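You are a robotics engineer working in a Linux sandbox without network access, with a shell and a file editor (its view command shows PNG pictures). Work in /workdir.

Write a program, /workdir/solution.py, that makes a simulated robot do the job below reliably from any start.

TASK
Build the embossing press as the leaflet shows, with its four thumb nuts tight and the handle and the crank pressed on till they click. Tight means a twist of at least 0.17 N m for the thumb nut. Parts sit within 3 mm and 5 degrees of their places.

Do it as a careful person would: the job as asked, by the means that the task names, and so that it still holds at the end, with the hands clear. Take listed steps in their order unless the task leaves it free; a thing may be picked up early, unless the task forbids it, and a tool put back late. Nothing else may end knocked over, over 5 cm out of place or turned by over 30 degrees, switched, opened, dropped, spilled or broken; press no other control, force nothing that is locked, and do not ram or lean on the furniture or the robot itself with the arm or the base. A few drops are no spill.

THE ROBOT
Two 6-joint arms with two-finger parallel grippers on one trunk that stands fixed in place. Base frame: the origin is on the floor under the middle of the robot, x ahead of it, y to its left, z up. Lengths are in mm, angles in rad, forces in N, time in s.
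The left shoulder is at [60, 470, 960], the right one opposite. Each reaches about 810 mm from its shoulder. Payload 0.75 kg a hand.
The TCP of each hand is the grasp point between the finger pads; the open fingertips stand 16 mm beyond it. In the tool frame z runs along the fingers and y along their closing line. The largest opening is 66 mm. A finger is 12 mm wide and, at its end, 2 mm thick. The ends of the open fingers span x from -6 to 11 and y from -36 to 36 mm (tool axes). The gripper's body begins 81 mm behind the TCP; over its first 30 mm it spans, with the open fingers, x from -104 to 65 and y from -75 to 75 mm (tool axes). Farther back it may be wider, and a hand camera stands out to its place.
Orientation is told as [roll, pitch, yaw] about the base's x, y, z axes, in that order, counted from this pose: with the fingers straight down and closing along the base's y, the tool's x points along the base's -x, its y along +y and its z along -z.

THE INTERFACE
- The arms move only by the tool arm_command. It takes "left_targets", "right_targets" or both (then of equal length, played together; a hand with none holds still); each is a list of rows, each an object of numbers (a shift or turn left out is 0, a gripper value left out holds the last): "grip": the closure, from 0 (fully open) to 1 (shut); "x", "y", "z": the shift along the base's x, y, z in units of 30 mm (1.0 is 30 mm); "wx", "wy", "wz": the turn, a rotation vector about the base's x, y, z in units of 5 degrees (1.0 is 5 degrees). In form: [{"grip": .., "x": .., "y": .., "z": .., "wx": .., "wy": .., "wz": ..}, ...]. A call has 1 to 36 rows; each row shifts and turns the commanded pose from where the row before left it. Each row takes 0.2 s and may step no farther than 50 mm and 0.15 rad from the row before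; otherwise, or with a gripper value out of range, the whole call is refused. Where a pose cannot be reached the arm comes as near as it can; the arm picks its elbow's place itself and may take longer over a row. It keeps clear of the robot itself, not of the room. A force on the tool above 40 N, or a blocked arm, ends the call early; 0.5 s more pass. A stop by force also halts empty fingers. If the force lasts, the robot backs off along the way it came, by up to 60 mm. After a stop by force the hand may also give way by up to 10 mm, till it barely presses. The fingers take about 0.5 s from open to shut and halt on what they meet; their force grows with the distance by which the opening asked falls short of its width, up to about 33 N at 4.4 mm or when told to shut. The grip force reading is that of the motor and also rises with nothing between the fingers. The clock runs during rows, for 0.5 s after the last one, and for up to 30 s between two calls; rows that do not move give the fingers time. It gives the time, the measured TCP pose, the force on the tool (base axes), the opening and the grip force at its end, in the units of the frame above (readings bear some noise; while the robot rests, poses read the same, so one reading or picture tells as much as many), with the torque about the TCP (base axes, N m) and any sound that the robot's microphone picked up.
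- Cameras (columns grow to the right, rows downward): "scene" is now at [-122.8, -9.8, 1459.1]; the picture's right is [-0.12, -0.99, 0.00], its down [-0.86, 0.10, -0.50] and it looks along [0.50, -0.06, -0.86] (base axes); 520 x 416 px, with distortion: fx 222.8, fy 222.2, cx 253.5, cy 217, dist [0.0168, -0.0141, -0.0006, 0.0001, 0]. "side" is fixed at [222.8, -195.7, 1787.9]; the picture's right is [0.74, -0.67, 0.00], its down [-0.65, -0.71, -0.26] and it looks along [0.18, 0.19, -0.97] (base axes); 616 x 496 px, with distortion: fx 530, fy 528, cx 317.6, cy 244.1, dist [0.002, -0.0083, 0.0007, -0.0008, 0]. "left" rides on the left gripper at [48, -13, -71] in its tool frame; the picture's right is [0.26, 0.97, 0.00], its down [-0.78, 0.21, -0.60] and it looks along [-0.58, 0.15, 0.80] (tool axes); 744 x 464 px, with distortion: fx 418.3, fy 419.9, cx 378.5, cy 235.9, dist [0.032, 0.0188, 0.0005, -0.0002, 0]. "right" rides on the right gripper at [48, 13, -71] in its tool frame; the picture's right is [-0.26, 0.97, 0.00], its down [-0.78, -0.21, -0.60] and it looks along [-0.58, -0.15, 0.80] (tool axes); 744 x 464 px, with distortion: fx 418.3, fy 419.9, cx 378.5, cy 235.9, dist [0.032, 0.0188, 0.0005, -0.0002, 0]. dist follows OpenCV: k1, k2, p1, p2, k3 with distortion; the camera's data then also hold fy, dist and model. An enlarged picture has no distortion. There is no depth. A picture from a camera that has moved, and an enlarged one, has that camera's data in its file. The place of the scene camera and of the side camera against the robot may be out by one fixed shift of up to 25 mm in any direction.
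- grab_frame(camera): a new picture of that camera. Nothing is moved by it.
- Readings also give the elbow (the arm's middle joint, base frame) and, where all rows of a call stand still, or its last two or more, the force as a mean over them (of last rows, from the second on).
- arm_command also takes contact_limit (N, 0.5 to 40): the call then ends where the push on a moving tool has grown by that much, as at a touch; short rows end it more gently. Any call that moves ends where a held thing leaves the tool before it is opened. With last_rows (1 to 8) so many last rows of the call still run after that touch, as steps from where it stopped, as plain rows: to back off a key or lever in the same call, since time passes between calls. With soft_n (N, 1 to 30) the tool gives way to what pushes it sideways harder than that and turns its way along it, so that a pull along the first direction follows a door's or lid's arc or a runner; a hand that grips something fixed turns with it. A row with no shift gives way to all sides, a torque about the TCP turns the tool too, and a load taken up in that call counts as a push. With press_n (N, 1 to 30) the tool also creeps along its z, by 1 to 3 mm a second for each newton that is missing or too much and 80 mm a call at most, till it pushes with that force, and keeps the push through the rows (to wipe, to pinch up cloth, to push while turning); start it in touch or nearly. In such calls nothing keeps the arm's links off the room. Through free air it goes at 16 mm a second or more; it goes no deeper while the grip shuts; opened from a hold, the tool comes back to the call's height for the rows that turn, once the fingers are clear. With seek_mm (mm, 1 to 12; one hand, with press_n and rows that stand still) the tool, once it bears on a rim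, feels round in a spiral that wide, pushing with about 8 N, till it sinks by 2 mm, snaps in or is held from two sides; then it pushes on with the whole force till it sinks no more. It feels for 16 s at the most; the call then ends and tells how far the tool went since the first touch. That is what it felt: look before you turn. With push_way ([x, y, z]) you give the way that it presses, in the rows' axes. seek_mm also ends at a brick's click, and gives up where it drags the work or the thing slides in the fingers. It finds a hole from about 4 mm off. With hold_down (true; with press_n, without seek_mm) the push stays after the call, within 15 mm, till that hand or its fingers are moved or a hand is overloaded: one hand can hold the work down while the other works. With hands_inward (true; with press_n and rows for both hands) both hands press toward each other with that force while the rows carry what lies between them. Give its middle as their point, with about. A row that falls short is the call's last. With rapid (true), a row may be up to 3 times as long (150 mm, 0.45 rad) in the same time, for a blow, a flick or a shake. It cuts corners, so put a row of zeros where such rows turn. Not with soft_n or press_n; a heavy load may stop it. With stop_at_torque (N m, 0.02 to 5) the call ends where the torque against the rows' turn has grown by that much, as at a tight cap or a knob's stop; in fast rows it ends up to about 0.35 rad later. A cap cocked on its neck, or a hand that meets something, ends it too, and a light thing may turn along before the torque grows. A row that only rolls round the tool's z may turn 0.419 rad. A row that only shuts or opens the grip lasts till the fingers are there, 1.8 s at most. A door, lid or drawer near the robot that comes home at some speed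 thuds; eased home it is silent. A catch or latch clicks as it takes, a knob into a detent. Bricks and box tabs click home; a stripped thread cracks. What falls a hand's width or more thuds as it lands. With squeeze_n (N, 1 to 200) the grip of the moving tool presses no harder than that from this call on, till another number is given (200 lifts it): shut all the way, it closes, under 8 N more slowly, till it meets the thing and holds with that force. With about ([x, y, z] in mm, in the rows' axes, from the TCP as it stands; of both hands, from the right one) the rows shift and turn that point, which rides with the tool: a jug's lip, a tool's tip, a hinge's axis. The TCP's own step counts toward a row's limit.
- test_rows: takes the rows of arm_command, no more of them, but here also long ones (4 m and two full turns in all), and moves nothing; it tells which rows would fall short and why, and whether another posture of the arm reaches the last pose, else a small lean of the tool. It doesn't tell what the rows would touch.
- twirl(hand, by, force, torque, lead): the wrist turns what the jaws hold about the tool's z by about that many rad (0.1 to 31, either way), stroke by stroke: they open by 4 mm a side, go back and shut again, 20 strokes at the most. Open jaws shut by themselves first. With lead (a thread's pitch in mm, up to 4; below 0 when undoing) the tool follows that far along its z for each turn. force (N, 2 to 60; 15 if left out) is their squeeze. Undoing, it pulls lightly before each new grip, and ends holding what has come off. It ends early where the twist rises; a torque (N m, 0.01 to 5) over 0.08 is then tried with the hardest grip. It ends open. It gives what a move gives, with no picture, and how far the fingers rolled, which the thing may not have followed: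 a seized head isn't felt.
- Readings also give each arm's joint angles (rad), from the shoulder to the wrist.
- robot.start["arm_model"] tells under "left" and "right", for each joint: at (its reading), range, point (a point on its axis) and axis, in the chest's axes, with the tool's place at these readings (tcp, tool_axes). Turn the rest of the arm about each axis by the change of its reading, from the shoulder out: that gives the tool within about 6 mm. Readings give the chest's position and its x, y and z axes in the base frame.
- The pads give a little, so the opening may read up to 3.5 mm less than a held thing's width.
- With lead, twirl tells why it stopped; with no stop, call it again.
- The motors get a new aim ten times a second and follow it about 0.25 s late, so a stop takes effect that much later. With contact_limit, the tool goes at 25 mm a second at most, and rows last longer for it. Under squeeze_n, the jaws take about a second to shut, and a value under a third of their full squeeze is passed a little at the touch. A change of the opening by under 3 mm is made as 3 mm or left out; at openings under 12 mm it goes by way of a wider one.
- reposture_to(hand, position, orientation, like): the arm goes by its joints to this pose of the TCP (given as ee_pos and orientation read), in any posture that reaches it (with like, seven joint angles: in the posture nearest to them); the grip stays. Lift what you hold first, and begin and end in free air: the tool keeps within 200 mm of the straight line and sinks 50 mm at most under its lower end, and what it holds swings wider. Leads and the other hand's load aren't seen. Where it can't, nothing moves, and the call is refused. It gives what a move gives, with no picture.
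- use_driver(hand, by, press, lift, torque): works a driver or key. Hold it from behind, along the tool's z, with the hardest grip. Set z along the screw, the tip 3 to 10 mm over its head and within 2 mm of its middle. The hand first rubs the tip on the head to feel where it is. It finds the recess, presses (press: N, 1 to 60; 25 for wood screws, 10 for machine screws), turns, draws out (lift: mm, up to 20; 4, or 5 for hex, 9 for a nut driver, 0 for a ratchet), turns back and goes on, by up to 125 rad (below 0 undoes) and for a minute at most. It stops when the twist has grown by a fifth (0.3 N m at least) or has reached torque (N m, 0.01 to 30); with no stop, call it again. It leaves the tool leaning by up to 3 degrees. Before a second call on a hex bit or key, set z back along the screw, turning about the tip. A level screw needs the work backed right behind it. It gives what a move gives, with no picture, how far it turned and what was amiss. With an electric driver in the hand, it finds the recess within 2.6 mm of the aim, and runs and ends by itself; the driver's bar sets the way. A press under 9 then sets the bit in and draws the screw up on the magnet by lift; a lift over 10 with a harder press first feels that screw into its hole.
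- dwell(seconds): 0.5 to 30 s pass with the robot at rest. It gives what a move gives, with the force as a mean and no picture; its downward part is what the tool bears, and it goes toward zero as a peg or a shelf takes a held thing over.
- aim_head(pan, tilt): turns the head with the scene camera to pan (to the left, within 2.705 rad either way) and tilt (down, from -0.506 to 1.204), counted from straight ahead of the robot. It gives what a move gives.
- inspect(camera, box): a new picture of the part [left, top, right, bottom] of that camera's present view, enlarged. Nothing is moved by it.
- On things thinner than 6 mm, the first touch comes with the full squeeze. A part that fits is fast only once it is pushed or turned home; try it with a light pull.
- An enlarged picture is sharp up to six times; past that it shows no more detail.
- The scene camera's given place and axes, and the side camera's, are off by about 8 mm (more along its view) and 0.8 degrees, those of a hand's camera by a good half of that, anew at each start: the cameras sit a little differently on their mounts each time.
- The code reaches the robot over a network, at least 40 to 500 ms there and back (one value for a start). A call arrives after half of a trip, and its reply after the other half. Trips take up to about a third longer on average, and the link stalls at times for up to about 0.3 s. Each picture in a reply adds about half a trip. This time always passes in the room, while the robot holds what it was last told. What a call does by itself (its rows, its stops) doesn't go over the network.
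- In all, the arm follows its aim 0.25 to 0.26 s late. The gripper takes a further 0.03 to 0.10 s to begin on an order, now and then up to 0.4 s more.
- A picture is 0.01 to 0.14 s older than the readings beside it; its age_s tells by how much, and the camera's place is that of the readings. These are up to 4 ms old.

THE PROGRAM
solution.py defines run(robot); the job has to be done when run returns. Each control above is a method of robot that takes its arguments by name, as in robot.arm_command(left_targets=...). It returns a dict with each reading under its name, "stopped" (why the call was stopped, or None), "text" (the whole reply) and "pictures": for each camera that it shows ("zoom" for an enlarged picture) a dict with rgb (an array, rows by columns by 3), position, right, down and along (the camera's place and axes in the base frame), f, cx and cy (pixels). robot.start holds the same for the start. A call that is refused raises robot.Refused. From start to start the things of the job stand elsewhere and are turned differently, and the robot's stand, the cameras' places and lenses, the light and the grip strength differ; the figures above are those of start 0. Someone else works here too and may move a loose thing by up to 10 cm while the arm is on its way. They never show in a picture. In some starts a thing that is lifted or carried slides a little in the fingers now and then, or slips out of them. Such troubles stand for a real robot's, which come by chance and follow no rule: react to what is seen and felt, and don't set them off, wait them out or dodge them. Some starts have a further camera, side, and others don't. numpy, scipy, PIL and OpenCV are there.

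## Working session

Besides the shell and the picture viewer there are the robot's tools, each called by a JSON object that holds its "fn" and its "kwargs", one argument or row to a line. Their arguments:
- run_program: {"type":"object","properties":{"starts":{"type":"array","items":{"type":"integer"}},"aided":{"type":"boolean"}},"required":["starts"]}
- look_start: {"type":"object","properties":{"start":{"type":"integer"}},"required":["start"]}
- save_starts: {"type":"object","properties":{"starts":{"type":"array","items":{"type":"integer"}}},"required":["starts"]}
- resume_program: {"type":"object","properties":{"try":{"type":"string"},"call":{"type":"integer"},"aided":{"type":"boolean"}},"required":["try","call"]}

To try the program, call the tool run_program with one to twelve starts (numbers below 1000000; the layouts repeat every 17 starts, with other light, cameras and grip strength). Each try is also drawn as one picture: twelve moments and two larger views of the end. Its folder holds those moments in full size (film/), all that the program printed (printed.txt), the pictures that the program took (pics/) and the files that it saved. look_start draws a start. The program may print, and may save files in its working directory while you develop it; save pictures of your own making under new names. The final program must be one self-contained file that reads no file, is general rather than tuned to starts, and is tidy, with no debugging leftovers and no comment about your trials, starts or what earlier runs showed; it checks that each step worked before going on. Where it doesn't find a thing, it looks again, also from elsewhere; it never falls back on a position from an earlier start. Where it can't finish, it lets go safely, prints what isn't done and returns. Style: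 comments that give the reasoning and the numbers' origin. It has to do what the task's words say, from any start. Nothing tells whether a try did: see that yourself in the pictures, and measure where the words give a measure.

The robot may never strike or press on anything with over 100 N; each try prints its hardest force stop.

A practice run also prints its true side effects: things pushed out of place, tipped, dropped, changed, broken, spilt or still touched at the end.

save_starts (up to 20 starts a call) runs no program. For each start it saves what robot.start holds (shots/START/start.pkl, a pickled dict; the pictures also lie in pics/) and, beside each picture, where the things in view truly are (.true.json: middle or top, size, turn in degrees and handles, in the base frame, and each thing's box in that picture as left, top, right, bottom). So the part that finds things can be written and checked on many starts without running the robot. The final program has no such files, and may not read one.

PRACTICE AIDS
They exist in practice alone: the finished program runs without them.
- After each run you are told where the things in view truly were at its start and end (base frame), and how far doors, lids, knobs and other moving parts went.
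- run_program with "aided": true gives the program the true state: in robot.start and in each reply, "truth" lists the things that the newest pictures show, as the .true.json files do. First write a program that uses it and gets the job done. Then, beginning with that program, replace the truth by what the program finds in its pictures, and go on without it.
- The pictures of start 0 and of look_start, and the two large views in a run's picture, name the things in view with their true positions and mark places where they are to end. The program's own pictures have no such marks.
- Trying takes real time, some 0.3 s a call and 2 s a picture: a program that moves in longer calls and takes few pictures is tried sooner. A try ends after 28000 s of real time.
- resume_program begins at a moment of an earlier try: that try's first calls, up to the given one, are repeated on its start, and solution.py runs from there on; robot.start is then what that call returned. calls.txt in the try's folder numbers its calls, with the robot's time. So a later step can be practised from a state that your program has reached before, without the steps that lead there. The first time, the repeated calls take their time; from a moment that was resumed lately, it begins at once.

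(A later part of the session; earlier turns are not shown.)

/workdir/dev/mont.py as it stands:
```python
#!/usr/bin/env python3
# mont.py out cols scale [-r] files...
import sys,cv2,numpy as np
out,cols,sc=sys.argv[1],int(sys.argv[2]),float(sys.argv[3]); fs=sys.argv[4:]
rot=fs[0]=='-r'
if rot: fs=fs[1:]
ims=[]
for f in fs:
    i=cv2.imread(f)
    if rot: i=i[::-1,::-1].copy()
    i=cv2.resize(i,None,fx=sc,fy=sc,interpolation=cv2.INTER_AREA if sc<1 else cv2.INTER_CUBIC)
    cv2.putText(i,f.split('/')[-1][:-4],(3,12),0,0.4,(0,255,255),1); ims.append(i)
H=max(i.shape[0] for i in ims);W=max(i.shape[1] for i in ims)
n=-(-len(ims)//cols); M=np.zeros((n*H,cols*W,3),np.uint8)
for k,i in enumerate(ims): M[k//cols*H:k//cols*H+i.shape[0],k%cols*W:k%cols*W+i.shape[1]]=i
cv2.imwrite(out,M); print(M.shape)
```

```bash
cd /workdir && cat src/b_shapes.py src/g_sight.py dev/hooks.py
```

```text
# ----------------------------------------------------------------------------------------------
# The kit. Sizes (mm) were measured on the parts in enlarged pictures. Every part's own axes are
# those it has in the press: x along the rollers toward the crank, z up, the origin under its
# middle (rollers and crank: on the axis).
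# ----------------------------------------------------------------------------------------------

SIDES = (-1, 1)
PAIRS = list(itertools.product(SIDES, SIDES))
ORIGIN = np.zeros(3)
STUD_X, STUD_Y, STUD_TOP = 66.0, 26.0, 110.0
PLATE_TOP, PIN_TOP = 16.0, 26.3
FEED_X, FEED_Y, GUARD_X, GUARD_Y = 36.0, 39.0, -88.2, 28.0
FRAME_HEIGHT, SILL, BLOCK_HEIGHT, AXLE = 73.0, 6.0, 28.0, 22.3
TRAY_FLOOR = 6.0


def guide_lips(height, colour):
    return [box((a * 8.7, a * 11.6), (b * 12.5, b * 17), (0, height), colour, pitch=1.5) for a, b in PAIRS]


def roller(colour, radius, end):
    return [rod(X, ORIGIN, (-54, 54), radius, colour), rod(X, ORIGIN, (-80, -54), 5, "steel"),
            rod(X, ORIGIN, (54, end), 5, "steel"), rod(X, ORIGIN, (-88, -80), 15, "white")]


def tray(*holders):
    return joined(box((-155, 155), (-130, 130), (0, TRAY_FLOOR), "wood", pitch=5),
                  *[box((a * 151, a * 155), (-130, 130), (TRAY_FLOOR, 10), "wood", pitch=4) for a in SIDES],
                  *[box((-151, 151), (b * 126, b * 130), (TRAY_FLOOR, 10), "wood", pitch=4) for b in SIDES], *holders)


SHAPES = {
    "base": joined(
        box((-102, 84), (-62, 62), (2, PLATE_TOP), "teal", 2.0, pitch=3), box((-80, 60), (-40, 40), (0, 2), "teal", pitch=80),
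        *[rod(Z, (a * STUD_X, b * STUD_Y, 0), (PLATE_TOP, STUD_TOP), 2.5, "steel", (0, 0.8), pitch=3)
          for a, b in PAIRS],
        *[rod(Z, (a * FEED_X, b * FEED_Y, 0), (PLATE_TOP, PIN_TOP), 2.3, "steel", (0, 0.8)) for a, b in PAIRS],
        *[rod(Z, (GUARD_X, b * GUARD_Y, 0), (PLATE_TOP, PIN_TOP), 2.3, "steel", (0, 0.8)) for b in SIDES]),
    "frame": joined(
        *[box((-8, 8), (b * 13.2, b * 36), (0, FRAME_HEIGHT), "teal", 0.05, [(0, b * STUD_Y, 3.3)]) for b in SIDES],
        box((-8, 8), (-13.2, 13.2), (0, SILL), "teal", 0.05)),
    "block": joined(
        box((-11.6, 11.6), (-5.6, 5.6), (0, 17.3), "bronze", pitch=1.5),
        *[box((-11.6, 11.6), (b * 5.6, b * 12.5), (0, BLOCK_HEIGHT), "bronze", pitch=1.5) for b in SIDES],
        *guide_lips(BLOCK_HEIGHT, "bronze")),
    "pad": joined(box((-11.6, 11.6), (-12.5, 12.5), (0, 10), "black", pitch=1.5), *guide_lips(10, "black")),
    "steel roller": joined(*roller("steel", 13.5, 83), rod(X, ORIGIN, (83, 99), 4, "steel", (0, 1))),
    "brass roller": joined(*roller("brass", 13.2, 80)),
    "guard": joined(
        box((-8.5, -5.5), (-20.5, 20.5), (0, 76), "red", 0.6),
        box((-5.5, 8.5), (-20.5, 20.5), (74, 76), "red", 0.6),
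        *[box((-5.5, 8.5), (b * 18.5, b * 20.5), (0, 74), "red", 0.6) for b in SIDES],
        *[rod(Z, (-0.5, b * GUARD_Y, 0), (0, 14), 7, "red", bore=3.3) for b in SIDES]),
    "feed plate": joined(
        box((-50, 50), (-22, 22), (31, 41), "white", 1.0),
        *[rod(Z, (a * FEED_X, 0, 0), (0, 31), 7, "white", bore=3.3) for a in SIDES]),
    "bridge": joined(
        box((-52, 52), (-22, 22), (0, 8), "teal", holes=[(a * 30, 0, 3.4) for a in SIDES]),
        *[box((a * 52, a * 78), (-36, 36), (0, 8), "teal", holes=[(a * STUD_X, b * STUD_Y, 3.5) for b in SIDES])
          for a in SIDES]),
    "nut": joined(rod(Z, ORIGIN, (4, 14), 12.2, "yellow", bore=3.3, pitch=1.5), rod(Z, ORIGIN, (0, 4), 6, "yellow")),
    "handle": joined(
        box((-38.2, 38.2), (-7, 7), (21.3, 31), "black", 2.5),
        *[box((a * 22.2, a * 37.8), (-7, 7), (0, 23.3), "black", 1.2) for a in SIDES],
        *[rod(Z, (a * 30, 0, 0), (-6.5, 0), 2.8, "black", (0.3, 0)) for a in SIDES]),
    "crank": joined(
        rod(X, ORIGIN, (0, 14.2), 8, "black", bore=4.3),
        box((14.2, 20.2), (-7.8, 7.8), (-41, 8), "black", 2),
        rod(X, (0, 0, -33), (20.2, 44.2), 7.8, "red", (0, 2.3))),
    "tray": tray(),
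    "small parts' tray": tray(*[box((x - 6, x + 6), (b * 3.5 - 93, b * 8.5 - 93), (TRAY_FLOOR, 13), "wood")
                                for x in (68, 128) for b in SIDES]),
    "leaflet": placed([box((0, 3), (-210, 210), (0, 310), "white", pitch=8)], turn(Y * 32 * DEG)),
    "table": [box((0, 700), (-400, 400), (-25, 0), "steel", pitch=8)],     # its origin is on the near edge
}
KIT = {"frame": 2, "guard": 1, "bridge": 1, "feed plate": 2, "brass roller": 1, "steel roller": 1, "crank": 1,
       "block": 4, "nut": 4, "handle": 1, "pad": 2}       # tall and plain ones first, as they hide the others

# Which of a part's directions can be up when it lies by itself; the first are those in which it is laid out.
RESTS = {"frame": [Z, X, Y, -Z], "block": [Z, -Z, X, Y], "pad": [Z, X, Y], "nut": [Z, -Z, X],
         "crank": [Y, -Y, (0.92, 0, 0.4)], "guard": [Z, X, -X, (0, 0.98, 0.2), (0, -0.98, 0.2)],
         "feed plate": [Z, -Z, (0, 0.9, 0.42)], "handle": [Y, Z, -Z]}
# The turns after which a part is as before.
HALF_TURNS = [np.eye(4), turn(Z * np.pi)]
LIKE = {"tray": HALF_TURNS, "frame": HALF_TURNS, "block": HALF_TURNS, "pad": HALF_TURNS, "feed plate": HALF_TURNS,
        "bridge": HALF_TURNS, "handle": HALF_TURNS, "nut": [turn(Z * k * np.pi / 6) for k in range(12)]}


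def corners_of(solids):
    return np.concatenate([s.corners for s in solids])


def middle_of(solids):
    corners = corners_of(solids)
    return (corners.min(0) + corners.max(0)) / 2


def resting(kind, up, place, yaw):
    """The pose of a part that lies with that direction up, its middle over the place."""
    axis = np.cross(up, Z)
    R = rot(Z * yaw) @ rot((unit(axis) if axis.any() else X) * np.arccos(unit(up)[2]))
    corners = corners_of(SHAPES[kind]) @ R.T
    low, high = corners.min(0), corners.max(0)
    return pose(place - np.r_[(low + high)[:2] / 2, low[2]], R)


TIP = 16.0      # the fingertips stand this far beyond the TCP


def finger(side):
    """A shut finger in the tool's axes, as the hand camera shows it: a wedge, its knuckle and its foot."""
    wedge = [(-1.3, 0.1, TIP), (8.6, 0.1, TIP), (-1.3, 2.05, TIP), (8.6, 2.05, TIP),
             (-26.7, 7.1, -56.7), (23.5, 7.1, -56.4), (-26.7, 18.3, -56.7), (23.5, 32.4, -56.4)]
    knuckle = [(16.3 + 11.3 * np.cos(a), y, -50.5 + 11.3 * np.sin(a))
               for a in np.linspace(-0.9, 1.3, 6) for y in (6.7, 26.5)] + [(3, 6.7, -66), (3, 26.5, -66)]
    foot = box((-30, 28), (side * 7, side * 35), (-81, -58), "black")
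    return [hull(np.array(corners) * (1, side, 1), "black") for corners in (wedge, knuckle)] + [foot]


FINGERS = {side: finger(side) for side in SIDES}


@functools.cache
def fingers(opening):
    return [s for side in SIDES for s in placed(FINGERS[side], pose(Y * side * opening / 2))]


# The rest of a hand: the fingers' rail, the housings on both sides, and the wrist.
PALM = [box((-40, 40), (-75, 75), (-125, -81), "black"),
        box((-104, -30), (-26, 26), (-150, -70), "black"), box((25, 68), (-35, 35), (-115, -64), "black"),
        box((-45, 45), (-45, 45), (-235, -125), "black")]


# ----------------------------------------------------------------------------------------------
# Looking at things.
# ----------------------------------------------------------------------------------------------

TABLE = 740.0       # heights count from the table's top; a different stand shows as an error of the arms
STILL = np.zeros((6, 6))
GROUND = ("table", "tray", "small parts' tray")
# A right fit finds about 90 % of a part's edges, and one on wood grain or on a neighbour up to 68 %.
# It takes 73 % to believe that a part has moved, or less for those whose shape is less plain.
CONVINCING = {"base": 0.62, "brass roller": 0.66, "guard": 0.68, "steel roller": 0.7, "crank": 0.7, "fingers": 0.55,
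              "table": 0.55, "leaflet": 0.35}


class Camera(Thing):
    def __init__(self, robot, name, picture, local, holder=None):
        super().__init__(name, local, holder)
        self.robot = robot
        self.f, self.centre = picture["f"], np.array([picture["cx"], picture["cy"]])
        self.size = np.array(picture["rgb"].shape[1::-1])

    def look(self, points=None, margin=6.0):
        """An enlarged picture that holds the points with a margin (mm), or else the whole view."""
        low, high = np.zeros(2), self.size
        if points is not None:
            local = apply(inv(self.T), points)
            depth = np.maximum(local[:, 2:], 20)
            low = np.clip(self.centre + self.f * ((local[:, :2] - margin) / depth).min(0), 0, self.size)
            high = np.clip(self.centre + self.f * ((local[:, :2] + margin) / depth).max(0), 0, self.size)
        extent = self.size * np.clip(((high - low) / self.size).max(), 1 / 6, 1)    # sharp up to six times
        corner = np.clip((low + high - extent) / 2, 0, self.size - extent)
        reply = self.robot.inspect(camera=self.kind, box=[int(v) for v in np.r_[corner, corner + extent]])
        view = View(reply["pictures"]["zoom"], self.T)
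        view.camera = self
        return view


def near_sight(view, solids, corners):
    """Those solids that come near the line of sight to a shape with these corners."""
    middle = corners.mean(0)
    reach = norm(corners - middle).max() + 15
    sight = np.linspace(view.eye, middle, 40)
    return [s for s in solids if norm(sight - s.middle).min() < reach + s.reach]


class Sight:
    """The robot's arms and cameras, and the parts that it knows of."""

    def __init__(self, robot):
        self.robot, self.belief, self.parts = robot, Belief(), []
        self.arms = [Arm(robot, name, self.belief) for name in ("left", "right")]
        for arm, arm.other in zip(self.arms, self.arms[::-1]):
            picture = robot.start["pictures"][arm.name]
            mount = inv(arm.T) @ camera_pose(picture)
            arm.camera = self.belief.add(Camera(robot, arm.name, picture, mount, arm), spread(5, 5, 0.7, 0.7))
            arm.fingers = self.belief.add(Thing("fingers", np.eye(4), arm), spread(0.05, 0.05, 0.05, 0.05))

    def in_front(self, view, thing):
        """All that is known and could hide the thing from this view's camera."""
        solids = [s for arm in self.arms if thing is not arm.fingers for s in placed(fingers(arm.opening), arm.T)]
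        solids += [s for arm in self.arms if view.camera is not arm.camera for s in placed(PALM, arm.T)]
        solids += [s for part in self.parts if part is not thing and part.kind not in GROUND for s in part.body]
        return [s for s in solids if (s.middle - view.eye) @ view.T[:3, 2] > 15]

    def screens(self, view, thing):
        return near_sight(view, self.in_front(view, thing), thing.corners)

    def fit(self, view, thing):
        view.T = view.camera.T
        return locate(view, thing.solids, thing.T, self.belief.doubt(thing, view.camera), self.screens(view, thing))

    def glance(self, camera, thing, *moves):
        return self.see([camera.look(thing.corners, 15)], thing, *moves)

    def see(self, views, thing, *moves, mover=None):
        """Find the thing near where it should be, and learn from that. Tells whether it is there.

        The moves are covariances of ever larger shifts that it (or the mover that carries it) may
        have made. The next one is tried unless every view that shows enough of it fits well, and
        the outcome that the views together support best is kept.
        """
        before = after = self.belief.state()
        best = 0.0
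        for move, order in itertools.product(moves or [STILL], itertools.permutations(views)):
            self.belief.restore(before)
            self.belief.unsettle(mover or thing, move)
            expected, support, content = thing.corners, 0.0, True
            for view in order:
                fit = self.fit(view, thing)
                is_far = norm(apply(fit.T, corners_of(thing.solids)) - expected).max() > 3
                if fit.quality > min(CONVINCING.get(thing.kind, 0.73), 1 if is_far else 0.57):
                    self.belief.learn(thing, view.camera, fit)
                    support += fit.quality
                content &= fit.quality > CONVINCING.get(thing.kind, 0.73) + 0.08 or len(fit.hits) < 40
            if support > best + 0.05:
                best, after = support, self.belief.state()
            if content:
                break
        self.belief.restore(after)
        return best > 0
# ---- dev only: recording, overlays
import pickle, time, os, traceback
np.set_printoptions(suppress=True, linewidth=200, precision=1)
_LOG = open('log.txt', 'w', buffering=1)
class Rec:
    def __init__(s, r):
        s._r = r; s.start = r.start; s.Refused = r.Refused; s.n = 0; s.t = 0; s.truth = r.start.get('truth'); s.pics = 0
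        global REC; REC = s
    def __getattr__(s, name):
        if name.startswith('__'): raise AttributeError(name)
        def f(**k):
            out = getattr(s._r, name)(**k); s.n += 1; s.t = out.get('t', s.t); s.truth = out.get('truth') or s.truth
            s.pics += name in ('inspect', 'grab_frame')
            extra = [l for l in out['text'].split('\n') if not l.startswith(('t:', 'left_', 'right_', 'left joints allow', 'right joints allow', 'chest', 'head', 'stops so')) and l != getattr(s.__class__, 'hard', 0)]
            Rec.hard = next((l for l in extra if l.startswith('hardest')), getattr(Rec, 'hard', 0))
            if name not in ('inspect', 'grab_frame') and (extra or out['stopped']): log('   !', name, out['stopped'], ' | '.join(extra)[:400])
            return out
        return f
    def __getstate__(s): return {}
def log(*a): print('[%d %.0fs]' % (REC.n, REC.t), *a, file=_LOG)
def sd(step): return step / [1, 1, 1, DEG, DEG, DEG]
def overlay(view, items, name):
    im = cv2.LUT(view.rgb[:, :, ::-1].copy(), (255 * (np.arange(256) / 255) ** .75).astype(np.uint8))
    for solids, T, scr, col in items:
        o = Outline(view, solids, T, scr, most=500)
        if len(o.points):
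            for p in o.seen(view, T)[1]: cv2.circle(im, tuple(int(x) for x in p * 16), 10, col, -1, cv2.LINE_AA, 4)
    cv2.putText(im, name, (3, 16), 0, .6, (0, 0, 0), 3); cv2.putText(im, name, (3, 16), 0, .6, (0, 255, 255), 1)
    os.makedirs('o', exist_ok=True); cv2.imwrite('o/' + name.replace(' ', '_') + '.jpg', im)
_fit = Sight.fit
def _fit2(self, view, thing, *a, **k):
    t0 = time.process_time(); f = _fit(self, view, thing, *a, **k); t1 = time.process_time() - t0
    d = np.sqrt(np.diag(self.belief.doubt(thing, view.camera)))
    if not len(f.hits): return f
    log('   fit', view.camera.kind[0], thing.kind, 'q %.2f n %d' % (f.quality, len(f.hits)), 'd', sd(step_between(thing.T, f.T)), 'sd', sd(d), '%.1fs' % t1)
    if not (thing.kind in ('base', 'frame', 'bridge') and f.quality > .75): overlay(view, [(thing.solids, f.T, self.screens(view, thing), (0, 255, 0) if f.quality > .5 else (0, 0, 255))], '%04d%s %s%s' % (REC.n, view.camera.kind[0], thing.kind, self.parts.index(thing) if thing in self.parts else ''))
    return f
Sight.fit = _fit2
NAMES = {'press base': ('base', (-9, 0, 55)), 'side frame': ('frame', (0, 0, 36.5)), 'bronze bearing block': ('block', (0, 0, 14)), 'pressure pad': ('pad', (0, 0, 5)),
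         'plain steel roller': ('steel roller', (5.5, 0, 0)), 'ribbed brass roller': ('brass roller', (-4, 0, 0)), 'feed plate': ('feed plate', (0, 0, 20.5)),
         'gear guard': ('guard', (0, 0, 38)), 'top bridge': ('bridge', (0, 0, 4)), 'thumb nut': ('nut', (0, 0, 7))}
def true_pose(t):
    kind, c = NAMES[t['name']]
    return kind, flat_pose(*t['centre'], (t['yaw'] - 90 * ('roller' in kind)) * DEG) @ pose(-np.array(c))
import sys, types
def _module():
    m = types.ModuleType(__name__); m.__dict__.update(globals()); sys.modules[__name__] = m
def save(S, tag=''):
    _module()
    class P(pickle.Pickler):
        def persistent_id(s, o): return 'robot' if isinstance(o, Rec) else None
    with open('state%d.pkl' % REC.n, 'wb') as f: P(f).dump(S)
    log('SAVED', tag)
def load(path):
    _module()
    class U(pickle.Unpickler):
        def persistent_load(s, p): return REC
        def find_class(s, m, n): return globals()[n] if m == '<run_path>' else super().find_class(m, n)
    REC.n = int(path.split('state')[-1][:-4])
    return U(open(path, 'rb')).load()

def _wrap(cls, name, before=None, after=None):
    old = getattr(cls, name)
    def new(self, *a, **k):
        if before: before(self, *a, **k)
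        r = old(self, *a, **k)
        if after: after(self, r, *a, **k)
        return r
    new.__name__ = name; setattr(cls, name, new)
def pid(S, p): return '%s%d' % (p.kind, S.parts.index(p))
def fr(arm): return 'F%s w%.1f' % (arm.force.round(0), arm.opening)
_wrap(Hands, 'close_on', lambda s, arm, part, g, sw=0: log(' take', pid(s, part), arm.name, 'lean %.0f' % (lean_of(part.T @ g.T) / DEG), 'sw', sw, 'at', part.middle, 'room %.1f' % hand_room(s.obstacles(part), part.T @ g.T, g.width + 9)),
      lambda s, r, arm, part, g, sw=0: log('  shut', 'want %.1f' % g.width, fr(arm), 'miss', sd(step_between(part.T @ g.T, arm.T))))
_wrap(Hands, 'put_down', lambda s, arm, T: log(' put_down', arm.name, T[:3, 3]))
_wrap(Hands, 'set_aside', lambda s, arm: log(' set_aside', arm.name))
_wrap(Hands, 'take', None, lambda s, r, arm, part, g, sw: setattr(arm, 'l0', part.local))
_wrap(Hands, 'let_go', lambda s, arm: log('  let_go', arm.name, fr(arm)))
_wrap(Fitter, 'insert', lambda s, arm, seat, t: log(' insert', arm.name, 'lean %.0f' % (lean_of(seat.at(0) @ t @ inv(seat.part.local)) / DEG)))
def _st(s, r, arm, seat, *m):
    d = apply(inv(seat.at(0)), seat.part.T[:3, 3])
    log('  study', r, 'rel', d.round(2), 'h %.1f tilt %.1f yaw %.1f' % (seat.height, seat.tilt / DEG, wrap(yaw_of(inv(seat.at(0)) @ seat.part.T), np.pi) / DEG), fr(arm),
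        *(['SLID', sd(step_between(arm.l0, arm.held.local))] if arm.held and hasattr(arm, 'l0') and np.abs(sd(step_between(arm.l0, arm.held.local))).max() > 2.5 else []))
_wrap(Fitter, 'study', None, _st)
_wrap(Mover, 'refind', lambda s, p: log(' refind', pid(s, p), p.middle), lambda s, r, p: log('  found', p.middle, 'up', p.T[2, :3]))
_wrap(Mover, 'route', None, lambda s, r, arm, g, o: r[0] > 3 and log('  LACK %.0f' % r[0], arm.name))
def _tv(s, r, arm, goal, opening=None):
    d = arm.postures(goal)[0] - arm.q
    if np.abs(d).max() > 0.04: log('  OFF', arm.name, 'q', arm.q / DEG, 'd', d / DEG, fr(arm))
_wrap(Mover, 'travel', None, _tv)
_wrap(Job, 'stroke', None, lambda s, r, seat: log(' stroke', r[0].name, 'lean %.0f span %.0f' % (lean_of(r[1][0]) / DEG, len(r[1]) * 7.5)))
_wrap(Job, 'press', lambda s, arm, part, face, g, f: log(' press', part.kind, arm.name, 'lean %.0f' % (lean_of(part.T @ face @ g.T) / DEG)))
_wrap(Bench, 'drag', lambda s, arm, g, st: log(' drag', st[:, -1].round(2)), lambda s, r, *a: log('  base', s.base.T[:2, 3], '%.0f' % (yaw_of(s.base.T) / DEG)))
def _pl(arm, r, path, free=True, push=ORIGIN, **o):
    log('     mv', arm.name[0], len(path), 'free' * bool(free), push if norm(push) else '', sd(step_between(arm.pose_at(path[-1]), arm.T)), fr(arm), 'tw %.2f' % arm.twist)
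_wrap(Arm, 'play', None, _pl)
_wrap(Survey, 'search', None, lambda s, r, view, kind, *a, **k: r and log('   search', kind, ['%.2f@%s' % (f[0], f[1][:2, 3].round(0)) for f in r]))
_wrap(Mover, 'survey', None, lambda s, r: log(' lost', [p.kind for p in s.parts if p.lost], 'base', s.base.T[:3, 3], '%.0f' % (yaw_of(s.base.T) / DEG)))
RESUME = STOP = None; MAXSET = 4; SKIP = ()
class Stop(Exception): pass
def _persist(self, step, *a):
    k = self.count; self.count += 1
    seat = a[0] if a and isinstance(a[0], Seat) else None
    if k < self.done:
        if seat: seat.part = self.seated[k]
        return
    if STOP is not None and k >= STOP: save(self, k); raise Stop()
    if k in SKIP: return
    log('== STEP', k, step.__name__, seat and seat.kind, 'cpu %.0f' % time.process_time()); save(self, k)
    for self.setbacks in range(MAXSET + 1):
        try:
            step(*a); break
        except Trouble as e:
            log('!! TROUBLE', e, '@', '>'.join('%s' % f.name for f in traceback.extract_tb(e.__traceback__)[1:] if f.name != 'new'))
            if self.setbacks == MAXSET: raise
            save(self, 'trouble')
        self.recover()
    self.done = k + 1; self.seated[k] = seat and seat.part
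Fitter.persist = _persist
def run(robot):
    robot = Rec(robot); job = None
    try:
        if RESUME:
            job = load(RESUME); Mover.survey = lambda s: None; job.recover()
        else:
            job = Job(robot); job.done, job.seated = 0, {}
        job.count = 0
        try:
            for doing in job.steps(): pass
            log('== DONE cpu %.0f' % time.process_time()); print('built')
        except Trouble as e: log('== FAILED', e); print('FAILED', doing, e)
        save(job, 'end'); job.finish()
    except Stop: pass
    except Exception: log(traceback.format_exc()); print('CRASH')
```

```bash
cd /workdir && cat dev/lg.sh dev/pic.sh && ls runs | grep 045 && dev/lg.sh 045_start13/ 3 425 470 70 | cut -c1-170
```

```text
#!/bin/bash
# lg.sh RUN [level 0..3] [from call] [to call] [lines] : 0 steps+troubles, 1 +actions, 2 +fits, 3 +moves
for d in /workdir/runs/$1*; do echo "#### $(basename $d)"; awk -v L=${2:-1} -v A=${3:-0} -v B=${4:-999999} '{n=substr($1,2)+0; if($1~/^\[[0-9]/ && (n<A||n>B)) next; if(L<3&&/ mv /) next; if(L<2&&(/ fit /&&!/q 0\.[0-5]/||/ search /)) next; if(L<1&&$1~/^\[[0-9]/&&!/TROUBLE|DONE|FAILED| ! |OFF/) next; if(/SAVED/) next; if(/None hardest press/){if(seen[$(NF-1)]++) next}; if(/ ! arm_command stopped/&&!/heard/) next; print}' $d/log.txt | sed 's/ sd .*//; s/  */ /g; s/\[ /[/g; s/\. / /g; s/\.\]/]/g; s/ \]/]/g' | sed "s/ (the readings.*one//; s/; the commanded pose is now the measured one//; s/TROUBLE //; s/hand out of reach, approached as far as the arm can/OOR/; s/arm_command None //" | cut -c1-170 | tail -n ${5:-60}; done
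#!/bin/bash
# pic.sh RUN cols scale call... : montage of the pictures taken at those calls -> v/a.png
d=$(ls -d /workdir/runs/$1*|head -1); c=$2; s=$3; shift 3
python - $d $c $s "$@" <<'P'
import sys,glob,os,subprocess
d=sys.argv[1]; calls=[int(l.split()[0]) for l in open(d+'/calls.txt') if 'inspect' in l or 'grab_frame' in l]
fs=sorted([f for f in glob.glob(d+'/pics/*.png') if not os.path.basename(f).startswith('000')],key=lambda f:int(os.path.basename(f).split('_')[0]))
m=dict(zip(calls[::-1],fs[::-1]))
subprocess.run(['python','/workdir/dev/mont.py','/workdir/v/a.png',sys.argv[2],sys.argv[3]]+[m[int(c)] for c in sys.argv[4:]])
P
045_start0
045_start1
045_start10
045_start12
045_start13
045_start2
045_start3
045_start4
045_start6
045_start7
045_start8
045_start9
#### calls.txt
#### film
#### film.png
#### log.txt
#### o
#### pics
#### printed.txt
#### solution.py
#### state137.pkl
#### state198.pkl
#### state22.pkl
#### state257.pkl
#### state310.pkl
#### state355.pkl
#### state36.pkl
#### state394.pkl
#### state516.pkl
#### state57.pkl
#### state638.pkl
#### state750.pkl
#### state860.pkl
#### state973.pklawk: fatal: cannot open file `/workdir/runs/045_start13/calls.txt/log.txt' for reading: Not a directory
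awk: fatal: cannot open file `/workdir/runs/045_start13/film/log.txt' for reading: No such file or directory
awk: fatal: cannot open file `/workdir/runs/045_start13/film.png/log.txt' for reading: Not a directory
awk: fatal: cannot open file `/workdir/runs/045_start13/log.txt/log.txt' for reading: Not a directory
awk: fatal: cannot open file `/workdir/runs/045_start13/o/log.txt' for reading: No such file or directory
awk: fatal: cannot open file `/workdir/runs/045_start13/pics/log.txt' for reading: No such file or directory
awk: fatal: cannot open file `/workdir/runs/045_start13/printed.txt/log.txt' for reading: Not a directory
awk: fatal: cannot open file `/workdir/runs/045_start13/solution.py/log.txt' for reading: Not a directory
awk: fatal: cannot open file `/workdir/runs/045_start13/state137.pkl/log.txt' for reading: Not a directory
awk: fatal: cannot open file `/workdir/runs/045_start13/state198.pkl/log.txt' for reading: Not a directory
awk: fatal: cannot open file `/workdir/runs/045_start13/state22.pkl/log.txt' for reading: Not a directory
awk: fatal: cannot open file `/workdir/runs/045_start13/state257.pkl/log.txt' for reading: Not a directory
awk: fatal: cannot open file `/workdir/runs/045_start13/state310.pkl/log.txt' for reading: Not a directory
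awk: fatal: cannot open file `/workdir/runs/045_start13/state355.pkl/log.txt' for reading: Not a directory
awk: fatal: cannot open file `/workdir/runs/045_start13/state36.pkl/log.txt' for reading: Not a directory
awk: fatal: cannot open file `/workdir/runs/045_start13/state394.pkl/log.txt' for reading: Not a directory
awk: fatal: cannot open file `/workdir/runs/045_start13/state516.pkl/log.txt' for reading: Not a directory
awk: fatal: cannot open file `/workdir/runs/045_start13/state57.pkl/log.txt' for reading: Not a directory
awk: fatal: cannot open file `/workdir/runs/045_start13/state638.pkl/log.txt' for reading: Not a directory
awk: fatal: cannot open file `/workdir/runs/045_start13/state750.pkl/log.txt' for reading: Not a directory
awk: fatal: cannot open file `/workdir/runs/045_start13/state860.pkl/log.txt' for reading: Not a directory
awk: fatal: cannot open file `/workdir/runs/045_start13/state973.pkl/log.txt' for reading: Not a directory
```

```bash
cd /workdir && sed -i 's|for d in /workdir/runs/$1\*; do|for d in $([ -d /workdir/runs/$1 ] \&\& echo /workdir/runs/$1 \|\| ls -d /workdir/runs/$1*); do|' dev/lg.sh && sed -i 's|d=$(ls -d /workdir/runs/$1\*|d=$(ls -d /workdir/runs/$1 /workdir/runs/$1* 2>/dev/null|' dev/pic.sh && dev/lg.sh 045_start13 1 257 515 70 | cut -c1-150; ls runs/045_start13/o | sed -n '/^04[3-9]/p' | head -30 | tr '\n' ' '
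```

```text
#### 045_start13
[274 441s] fit r block q 0.54 n 192 d [0 0 -0 -0 -0 0.1]
[274 441s] study True rel [3.9 -2.1 100.2] h 100.2 tilt 0.8 yaw -0.6 F[0 -2 0] w22.7
[280 448s] study True rel [1 -0.4 72.5] h 72.5 tilt 0.5 yaw 0.1 F[3 -9 -2] w22.7
[288 456s] study True rel [-0.1 -1.2 71.3] h 71.3 tilt 0.4 yaw -0.1 F[-3 6 -2] w22.7
[303 476s] fit l frame q 0.43 n 13 d [0.1 -0.2 -0 -0 -0 -0.1]
[303 476s] study True rel [1.1 0.4 0.3] h 0.3 tilt 0.1 yaw -0.1 F[-2 6 2] w22.7
[303 476s] let_go left F[-2 6 2] w22.7
[310 484s] study True rel [0.6 0.3 0.1] h 0.1 tilt 0.1 yaw 0.4 F[2 -8 -1] w65.9
[310 484s] == STEP 7 mount steel roller cpu 50
[310 484s] take steel roller12 right lean 0 sw 0 at [576 -402 759.3] room 6.5
[320 500s] shut want 27.0 F[1 1 0] w26.2 miss [-1.5 0.4 -3.1 0.2 -0.1 0.1]
[322 502s] insert right lean 1
[327 522s] study True rel [-0.8 -0.1 92.4] h 92.4 tilt 0.3 yaw 0.1 F[-0 0 -1] w26.2
[331 529s] fit r block q 0.57 n 15 d [-0.4 -0.1 -0 -0 -0 0]
[331 529s] fit r steel roller q 0.58 n 163 d [-0.4 0.2 -0 2.3 3.9 -0]
[331 529s] fit r steel roller q 0.57 n 164 d [-0.6 0.3 0 1.5 2.6 -0.1]
[331 529s] study True rel [-1.5 0.3 28.3] h 28.3 tilt 0.4 yaw -0.5 F[1 0 -1] w26.2 SLID [-1.2 0.1 0.4 6.6 0.1 -0]
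[334 535s] fit r steel roller q 0.44 n 163 d [-0.8 0.5 0.3 1.5 2.1 0.4]
[334 535s] fit r steel roller q 0.50 n 162 d [-0.5 0.2 -0 -0.1 0.3 -0.1]
[334 535s] study True rel [-0.7 -0.4 21] h 21.0 tilt 0.1 yaw -0.3 F[-2 0 -1] w26.2 SLID [-1.4 -0 0.4 9 0.1 -0]
[339 544s] fit r block q 0.56 n 16 d [0.1 -0 0.1 -0 -0 0]
[339 544s] fit l steel roller q 0.44 n 238 d [0.1 -0 0.2 0.4 -0.2 -0.1]
[339 544s] fit r steel roller q 0.53 n 175 d [-0.1 0.2 0.1 0.7 -0 0.5]
[339 544s] fit r steel roller q 0.53 n 175 d [-0.1 0.2 0.1 0.7 -0 0.5]
[339 544s] fit l steel roller q 0.44 n 238 d [0.1 -0 0.2 0.4 -0.2 -0.1]
[339 544s] study True rel [-3.4 -0.2 10.6] h 10.6 tilt 7.6 yaw -0.1 F[-2 -2 10] w26.2 SLID [-1.8 -0.1 1.1 6.9 -6.5 -0]
[344 552s] study True rel [1.1 1.1 11.7] h 11.7 tilt 0.2 yaw -0.0 F[3 3 -4] w26.2 SLID [-1.5 -0.1 1 6.8 -6.4 -0]
[348 558s] study True rel [0.3 -0 -0.5] h -0.5 tilt 0.3 yaw -0.0 F[-0 -0 7] w26.2 SLID [-1.6 0.1 1.1 8.4 -6.2 0.2]
[348 558s] let_go right F[-0 -0 7] w26.2
[355 570s] study True rel [-0.8 -0.3 -0.6] h -0.6 tilt 0.3 yaw 0.2 F[-1 0 -2] w65.9
[355 570s] == STEP 8 mount block cpu 72
[355 570s] take block16 left lean 7 sw 0 at [464.8 162.2 760] room 12.0
[363 591s] shut want 23.2 F[1 -0 3] w22.4 miss [-0.4 -0.7 -0 -0.2 0.1 0.1]
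[365 593s] insert left lean 7
[370 605s] study True rel [-0.8 3.9 73.8] h 73.8 tilt 0.5 yaw -0.7 F[1 -1 2] w22.4
[378 614s] study True rel [-0.2 0.9 49.9] h 49.9 tilt 0.3 yaw -0.1 F[-0 1 -0] w22.4
[381 617s] study True rel [-0.5 0.3 42] h 42.0 tilt 0.2 yaw -0.2 F[2 -1 0] w22.4
[387 627s] study True rel [0.1 0.4 0.6] h 0.6 tilt 0.4 yaw -0.3 F[1 -2 2] w22.4
[387 627s] let_go left F[1 -2 2] w22.4
[394 636s] study True rel [-0 0.5 0.4] h 0.4 tilt 0.1 yaw -0.3 F[2 -2 -2] w65.9
[394 636s] == STEP 9 mount block cpu 78
[394 636s] take block15 left lean 23 sw 0 at [464.8 285.7 760] room 11.3
[401 657s] shut want 23.2 F[3 -1 5] w22.4 miss [-0.8 0.6 -1.2 0.2 -0.1 0.2]
[403 659s] insert left lean 22
[409 682s] study True rel [-0.1 -0.5 72] h 72.0 tilt 0.5 yaw -0.2 F[1 -1 0] w22.4
[413 688s] study True rel [-0.1 -1.3 45.2] h 45.2 tilt 0.3 yaw -0.0 F[-0 -2 1] w22.4
[421 696s] study True rel [1.2 0.4 43.3] h 43.3 tilt 0.3 yaw -0.0 F[-1 3 -2] w22.4
[431 710s] study True rel [0.4 0.3 4.1] h 4.1 tilt 0.2 yaw 0.1 F[-2 4 8] w22.4
[435 714s] study True rel [-0 -0.6 4.1] h 4.1 tilt 0.1 yaw -0.0 F[4 -9 -3] w22.4
[438 718s] study True rel [0.8 0.3 4.3] h 4.3 tilt 0.4 yaw 0.1 F[-2 2 3] w22.4
[442 722s] study True rel [0.1 0.3 7.4] h 7.4 tilt 0.1 yaw -0.0 F[2 -6 -3] w22.4
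[445 725s] study True rel [0.6 0.4 4.1] h 4.1 tilt 0.2 yaw 0.1 F[-4 13 6] w22.4
[450 730s] study True rel [0.1 0.3 6.2] h 6.2 tilt 0.0 yaw -0.1 F[4 -13 -4] w22.4
[453 735s] study True rel [0.1 0.3 4] h 3.9 tilt 0.6 yaw -0.1 F[-3 4 12] w22.4
[458 740s] study True rel [0.5 -0.5 7.8] h 7.8 tilt 0.0 yaw 0.2 F[-2 8 -1] w22.4
[461 743s] study True rel [0.8 0.4 4.3] h 4.3 tilt 0.7 yaw 0.0 F[-1 -0 5] w22.4
[466 748s] study True rel [-0.2 -0.5 10] h 10.0 tilt 0.1 yaw -0.0 F[-4 8 -2] w22.4
[469 751s] study True rel [0.3 0.4 4.2] h 4.2 tilt 0.5 yaw 0.1 F[-0 2 3] w22.4
[473 756s] study True rel [0.1 -0.6 6.8] h 6.8 tilt 0.2 yaw 0.1 F[4 -7 -3] w22.4
[476 760s] study True rel [0.6 0.4 4.1] h 4.1 tilt 0.5 yaw -0.0 F[-1 -1 9] w22.4
[480 764s] study True rel [0.4 -0.5 7.6] h 7.6 tilt 0.2 yaw 0.0 F[-1 1 -3] w22.4
[483 767s] study True rel [0.8 0.4 4.2] h 4.2 tilt 0.6 yaw 0.1 F[-0 1 4] w22.4
[488 772s] study True rel [0 0.3 10.4] h 10.4 tilt 0.2 yaw 0.3 F[-2 9 -2] w22.4
[491 776s] study True rel [0.7 0.5 4.2] h 4.2 tilt 0.3 yaw 0.2 F[-2 5 5] w22.4
[496 781s] study True rel [0.1 -0.4 5.5] h 5.5 tilt 0.1 yaw 0.1 F[5 -12 -3] w22.4
[499 784s] study True rel [0.7 0.4 4.2] h 4.2 tilt 0.3 yaw 0.0 F[-2 5 4] w22.4
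[504 790s] study True rel [0.4 0.1 7.6] h 7.6 tilt 0.2 yaw -0.2 F[4 -11 -3] w22.4
[507 794s] study True rel [-0.1 -0.2 3] h 3.0 tilt 0.5 yaw -0.3 F[-3 6 7] w22.4
[512 800s] study True rel [0.7 0.4 8.8] h 8.8 tilt 0.1 yaw -0.0 F[-3 9 -1] w22.4
[515 804s] study True rel [0.8 0.4 3.2] h 3.2 tilt 0.1 yaw -0.1 F[-3 5 10] w22.4
0431l_base0.jpg 0431l_block15.jpg 0431r_base0.jpg 0431r_block15.jpg 0435l_base0.jpg 0435l_block15.jpg 0435r_base0.jpg 0435r_block15.jpg 0438l_base0.jpg 0438l_block15.jpg 0438l_frame5.jpg 0438r_base0.jpg 0438r_block15.jpg 0442l_base0.jpg 0442l_block15.jpg 0442l_frame5.jpg 0442r_base0.jpg 0442r_block15.jpg 0445l_base0.jpg 0445l_block15.jpg 0445l_frame5.jpg 0445r_base0.jpg 0445r_block15.jpg 0450l_base0.jpg 0450l_block15.jpg 0450r_base0.jpg 0450r_block15.jpg 0453l_base0.jpg 0453l_block15.jpg 0453r_base0.jpg 
```

```bash
cd /workdir && dev/pic.sh 045_start13 2 1.0 430 431 468 469
```

```text
(924, 1488, 3)
```

View /workdir/v/a.png

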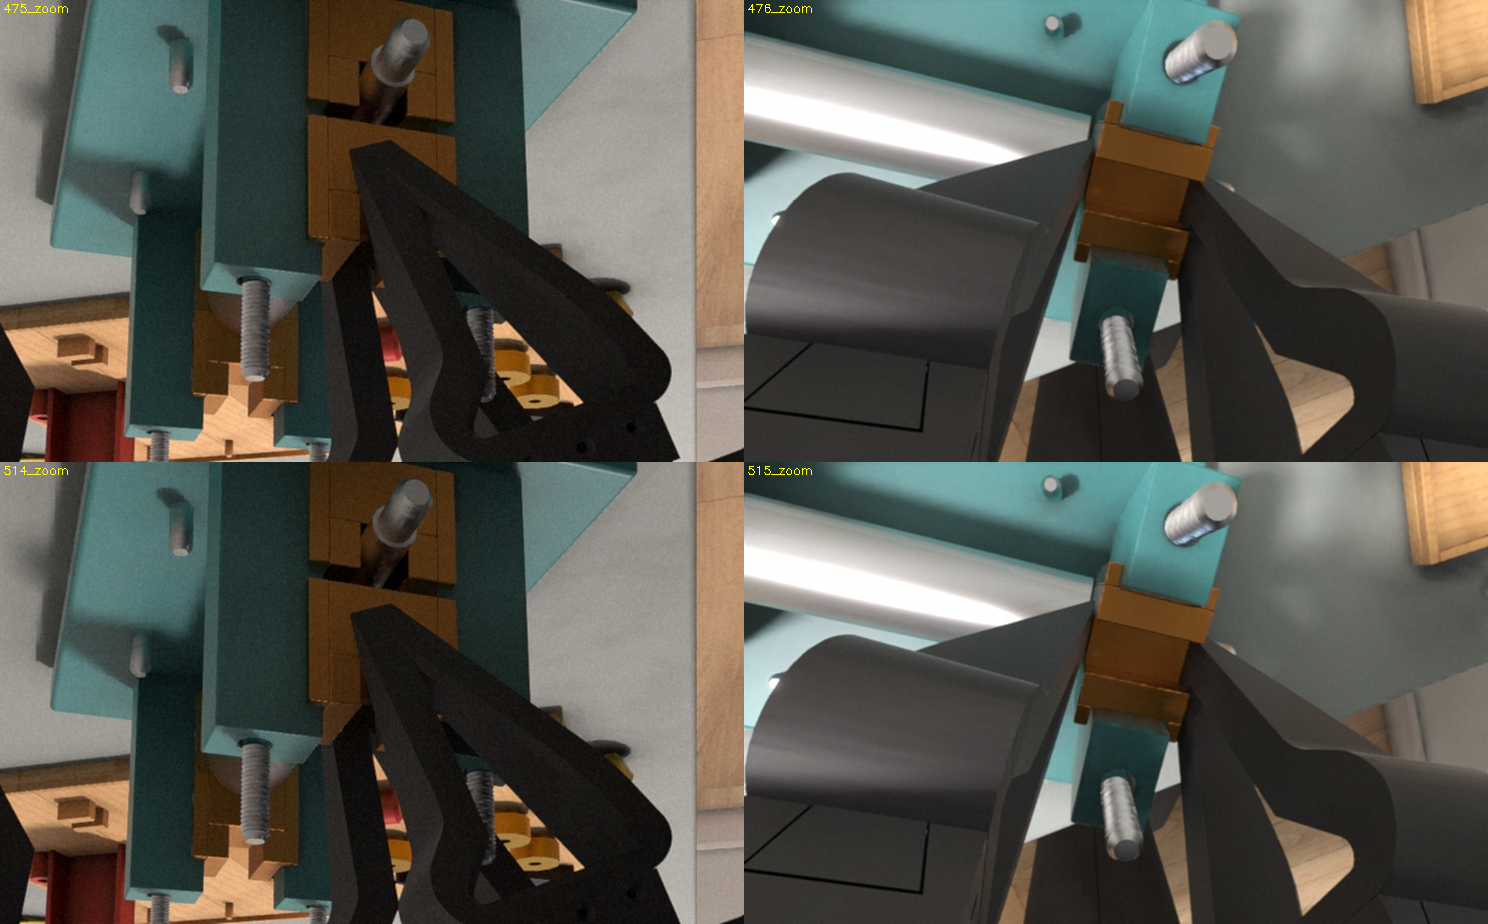

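```bash
cd /workdir && grep -n "STEP 7" runs/045_start12/log.txt | head -2; dev/lg.sh 045_start12 1 0 99999 400 | awk '/STEP 7/{f=1} f' | grep -v " fit " | head -42 | cut -c1-150
```

```text
396:[247 377s] == STEP 7 mount steel roller cpu 41
[247 377s] == STEP 7 mount steel roller cpu 41
[247 377s] take steel roller12 right lean 0 sw 0 at [576 -315.9 758.4] room 6.1
[254 388s] shut want 27.0 F[0 -0 -0] w26.2 miss [-0.3 -0.3 -0.3 -0.2 0 -0.3]
[256 390s] insert right lean 0
[261 407s] study True rel [-2.3 -1.8 93.7] h 93.7 tilt 0.1 yaw 0.3 F[0 0 -1] w26.2 SLID [-2.5 0.1 -0.3 0.9 -0.5 -0]
[267 418s] study True rel [-0.6 -0.2 29.1] h 29.1 tilt 0.2 yaw 0.2 F[0 0 -1] w26.2
[271 424s] study True rel [1.5 -0.1 22] h 22.0 tilt 0.2 yaw 0.1 F[-4 -6 -2] w26.2
[277 432s] study True rel [-1.4 1.1 10.1] h 10.1 tilt 7.7 yaw -0.9 F[-0 -3 16] w26.2 SLID [-1.8 -1.5 1.3 -2.3 -7.2 0.7]
[282 442s] study True rel [-1.7 0.1 16.9] h 16.9 tilt 1.4 yaw 0.3 F[-4 -8 2] w26.2 SLID [-2.3 -0.1 0.3 -7.3 -8.4 -0.3]
[285 447s] study True rel [-1.2 0.2 10.8] h 10.8 tilt 7.8 yaw 0.3 F[-5 -8 6] w26.2 SLID [-1.8 -0.1 0.5 -9.7 -15.8 -0.7]
[286 452s] !! the right arm doesn't reach @ mount>insert>centre>slide
[290 456s] !! there is no way to take the steel roller @ mount>fetch
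[294 462s] !! there is no way to take the steel roller @ mount>fetch
[298 466s] !! there is no way to take the steel roller @ mount>fetch
[302 471s] !! there is no way to take the steel roller @ mount>fetch
[302 471s] == FAILED there is no way to take the steel roller
[307 484s] Traceback (most recent call last):
 File "solution.py", line 2532, in run
 save(job, 'end'); job.finish()
 ~~~~~~~~~~^^
 File "solution.py", line 2385, in finish
 self.put_down(arm, max(spots, key=lambda s: arm.reaches(s.poses @ grip) * 50
 ~~~^^^^^^^^^^^^^^^^^^^^^^^^^^^^^^^^^^^^^^^^^^^^^^^^^^^^^^
 + hand_room(obstacles, s.T @ grip, arm.opening + 8)).T)
 ^^^^^^^^^^^^^^^^^^^^^^^^^^^^^^^^^^^^^^^^^^^^^^^^^^^^
ValueError: max() iterable argument is empty
```

```bash
cd /workdir && for r in runs/045_*; do awk -v R=$(basename $r) '/== STEP/{s=$5} (s==7||s==10) && / study /{ match($0,/rel \[[^]]*\]/); a=substr($0,RSTART+5,RLENGTH-6); split(a,v," "); match($0,/tilt [0-9.]*/); out[s]=out[s] sprintf(" (%.1f,%.1f|%.0f t%.0f)",v[1],v[2],v[3],substr($0,RSTART+5,RLENGTH-5))} END{for(k in out) print R,k,substr(out[k],1,230)}' $r/log.txt; done
```

```text
045_start0 7  (0.4,-4.7|87 t1) (1.5,1.5|26 t0) (0.4,0.1|21 t0) (-0.8,-0.6|18 t0) (0.6,-0.1|23 t0) (-1.2,-0.7|17 t0) (0.6,0.2|19 t0) (-3.3,-0.9|17 t1) (0.1,1.1|21 t0) (-1.9,0.5|15 t1) (0.6,-0.3|19 t0) (0.2,-0.7|13 t2) (0.1,1.1|13 t0) (-1.4,-1.2
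045_start0 10  (1.4,-1.3|60 t0) (0.9,0.0|26 t0) (0.6,-0.0|21 t0) (0.1,0.1|-0 t0) (0.7,0.6|-1 t0)
045_start10 7  (-1.4,-0.2|91 t0) (-1.3,-0.9|28 t0) (0.4,-0.4|22 t0) (-1.6,-1.1|18 t0) (0.2,0.3|20 t0) (-1.6,-0.1|17 t1) (-0.5,0.1|20 t0) (-0.7,-0.4|-0 t0) (-0.7,-0.5|-0 t0)
045_start10 10  (1.7,-3.1|61 t0) (-0.5,1.4|27 t0) (0.2,-0.3|22 t0) (-0.9,-0.1|0 t1) (-0.5,-0.3|-0 t0)
045_start12 7  (-2.3,-1.8|94 t0) (-0.6,-0.2|29 t0) (1.5,-0.1|22 t0) (-1.4,1.1|10 t8) (-1.7,0.1|17 t1) (-1.2,0.2|11 t8)
045_start13 7  (-0.8,-0.1|92 t0) (-1.5,0.3|28 t0) (-0.7,-0.4|21 t0) (-3.4,-0.2|11 t8) (1.1,1.1|12 t0) (0.3,-0.0|-0 t0) (-0.8,-0.3|-1 t0)
045_start2 7  (-2.2,-2.0|92 t0) (-0.6,-1.0|28 t0) (-1.6,-0.3|23 t0) (-1.4,-0.1|0 t0) (-1.7,0.6|-1 t0)
045_start2 10  (2.4,-2.6|66 t0) (-0.8,0.7|28 t0) (-0.0,0.8|21 t0) (-0.2,-0.1|0 t0) (-0.2,-0.2|-0 t0)
045_start3 7  (-0.8,-0.4|89 t0) (-0.6,-0.8|27 t0) (0.9,-0.5|23 t0) (-1.0,-0.1|-0 t0) (-1.0,-0.2|-0 t0)
045_start3 10  (-0.2,-0.3|66 t1) (-0.2,-0.2|26 t0) (0.1,0.4|22 t0) (-0.8,0.0|-0 t0) (-0.8,0.4|-1 t0)
045_start4 7  (-1.2,-2.2|93 t0) (-0.9,-0.1|24 t0) (-1.1,0.6|24 t0) (-3.2,-0.1|18 t1) (0.4,-0.2|21 t0) (-1.2,-0.1|17 t1) (-0.5,-0.1|21 t0) (-2.6,0.1|16 t2) (0.6,1.1|19 t0) (-1.8,0.1|15 t3) (-0.4,-0.4|20 t0) (0.8,-0.5|5 t4) (-0.8,-0.9|9 t0) (-1.
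045_start4 10  (0.6,-2.9|65 t0) (0.5,-0.6|25 t0) (-0.2,0.1|22 t0) (-1.1,-0.3|-0 t0) (-1.0,-0.3|-0 t0)
045_start6 7  (0.7,-1.5|83 t1) (-1.0,0.1|24 t0) (0.1,0.3|20 t0) (0.1,0.3|-0 t0) (0.3,0.2|-0 t0)
045_start6 10  (2.8,-0.6|62 t0) (0.1,1.2|26 t0) (-0.7,-0.1|21 t0) (-1.0,0.1|0 t0) (-1.1,-0.0|-1 t0)
045_start7 7  (-2.2,-1.8|90 t0) (1.9,-0.8|27 t0) (-2.9,-0.9|21 t0) (0.3,0.0|18 t0) (0.0,-0.1|24 t2) (-0.3,-0.2|8 t1) (0.2,0.5|10 t1) (-0.5,0.3|6 t0) (-1.1,0.5|12 t0) (-1.3,0.2|0 t0) (-1.2,-0.7|-0 t0)
045_start7 10  (3.4,-3.4|64 t0) (-0.5,0.3|27 t0) (0.4,-0.1|22 t0) (-0.9,-0.1|16 t0) (-0.3,-0.5|19 t0) (-0.5,0.1|-0 t0) (-1.0,-0.4|-1 t0)
045_start9 7  (-0.8,-2.4|93 t0) (1.1,-0.1|25 t0) (-0.0,1.1|22 t0) (-1.7,-0.1|-0 t0) (-1.5,-0.3|-0 t0)
045_start9 10  (0.8,-3.0|64 t1) (-0.2,0.4|25 t0) (-0.4,-0.1|21 t0) (-1.6,-0.2|17 t1) (-0.8,0.5|21 t0) (0.1,-0.5|-0 t0) (0.1,-0.8|-0 t0)
```

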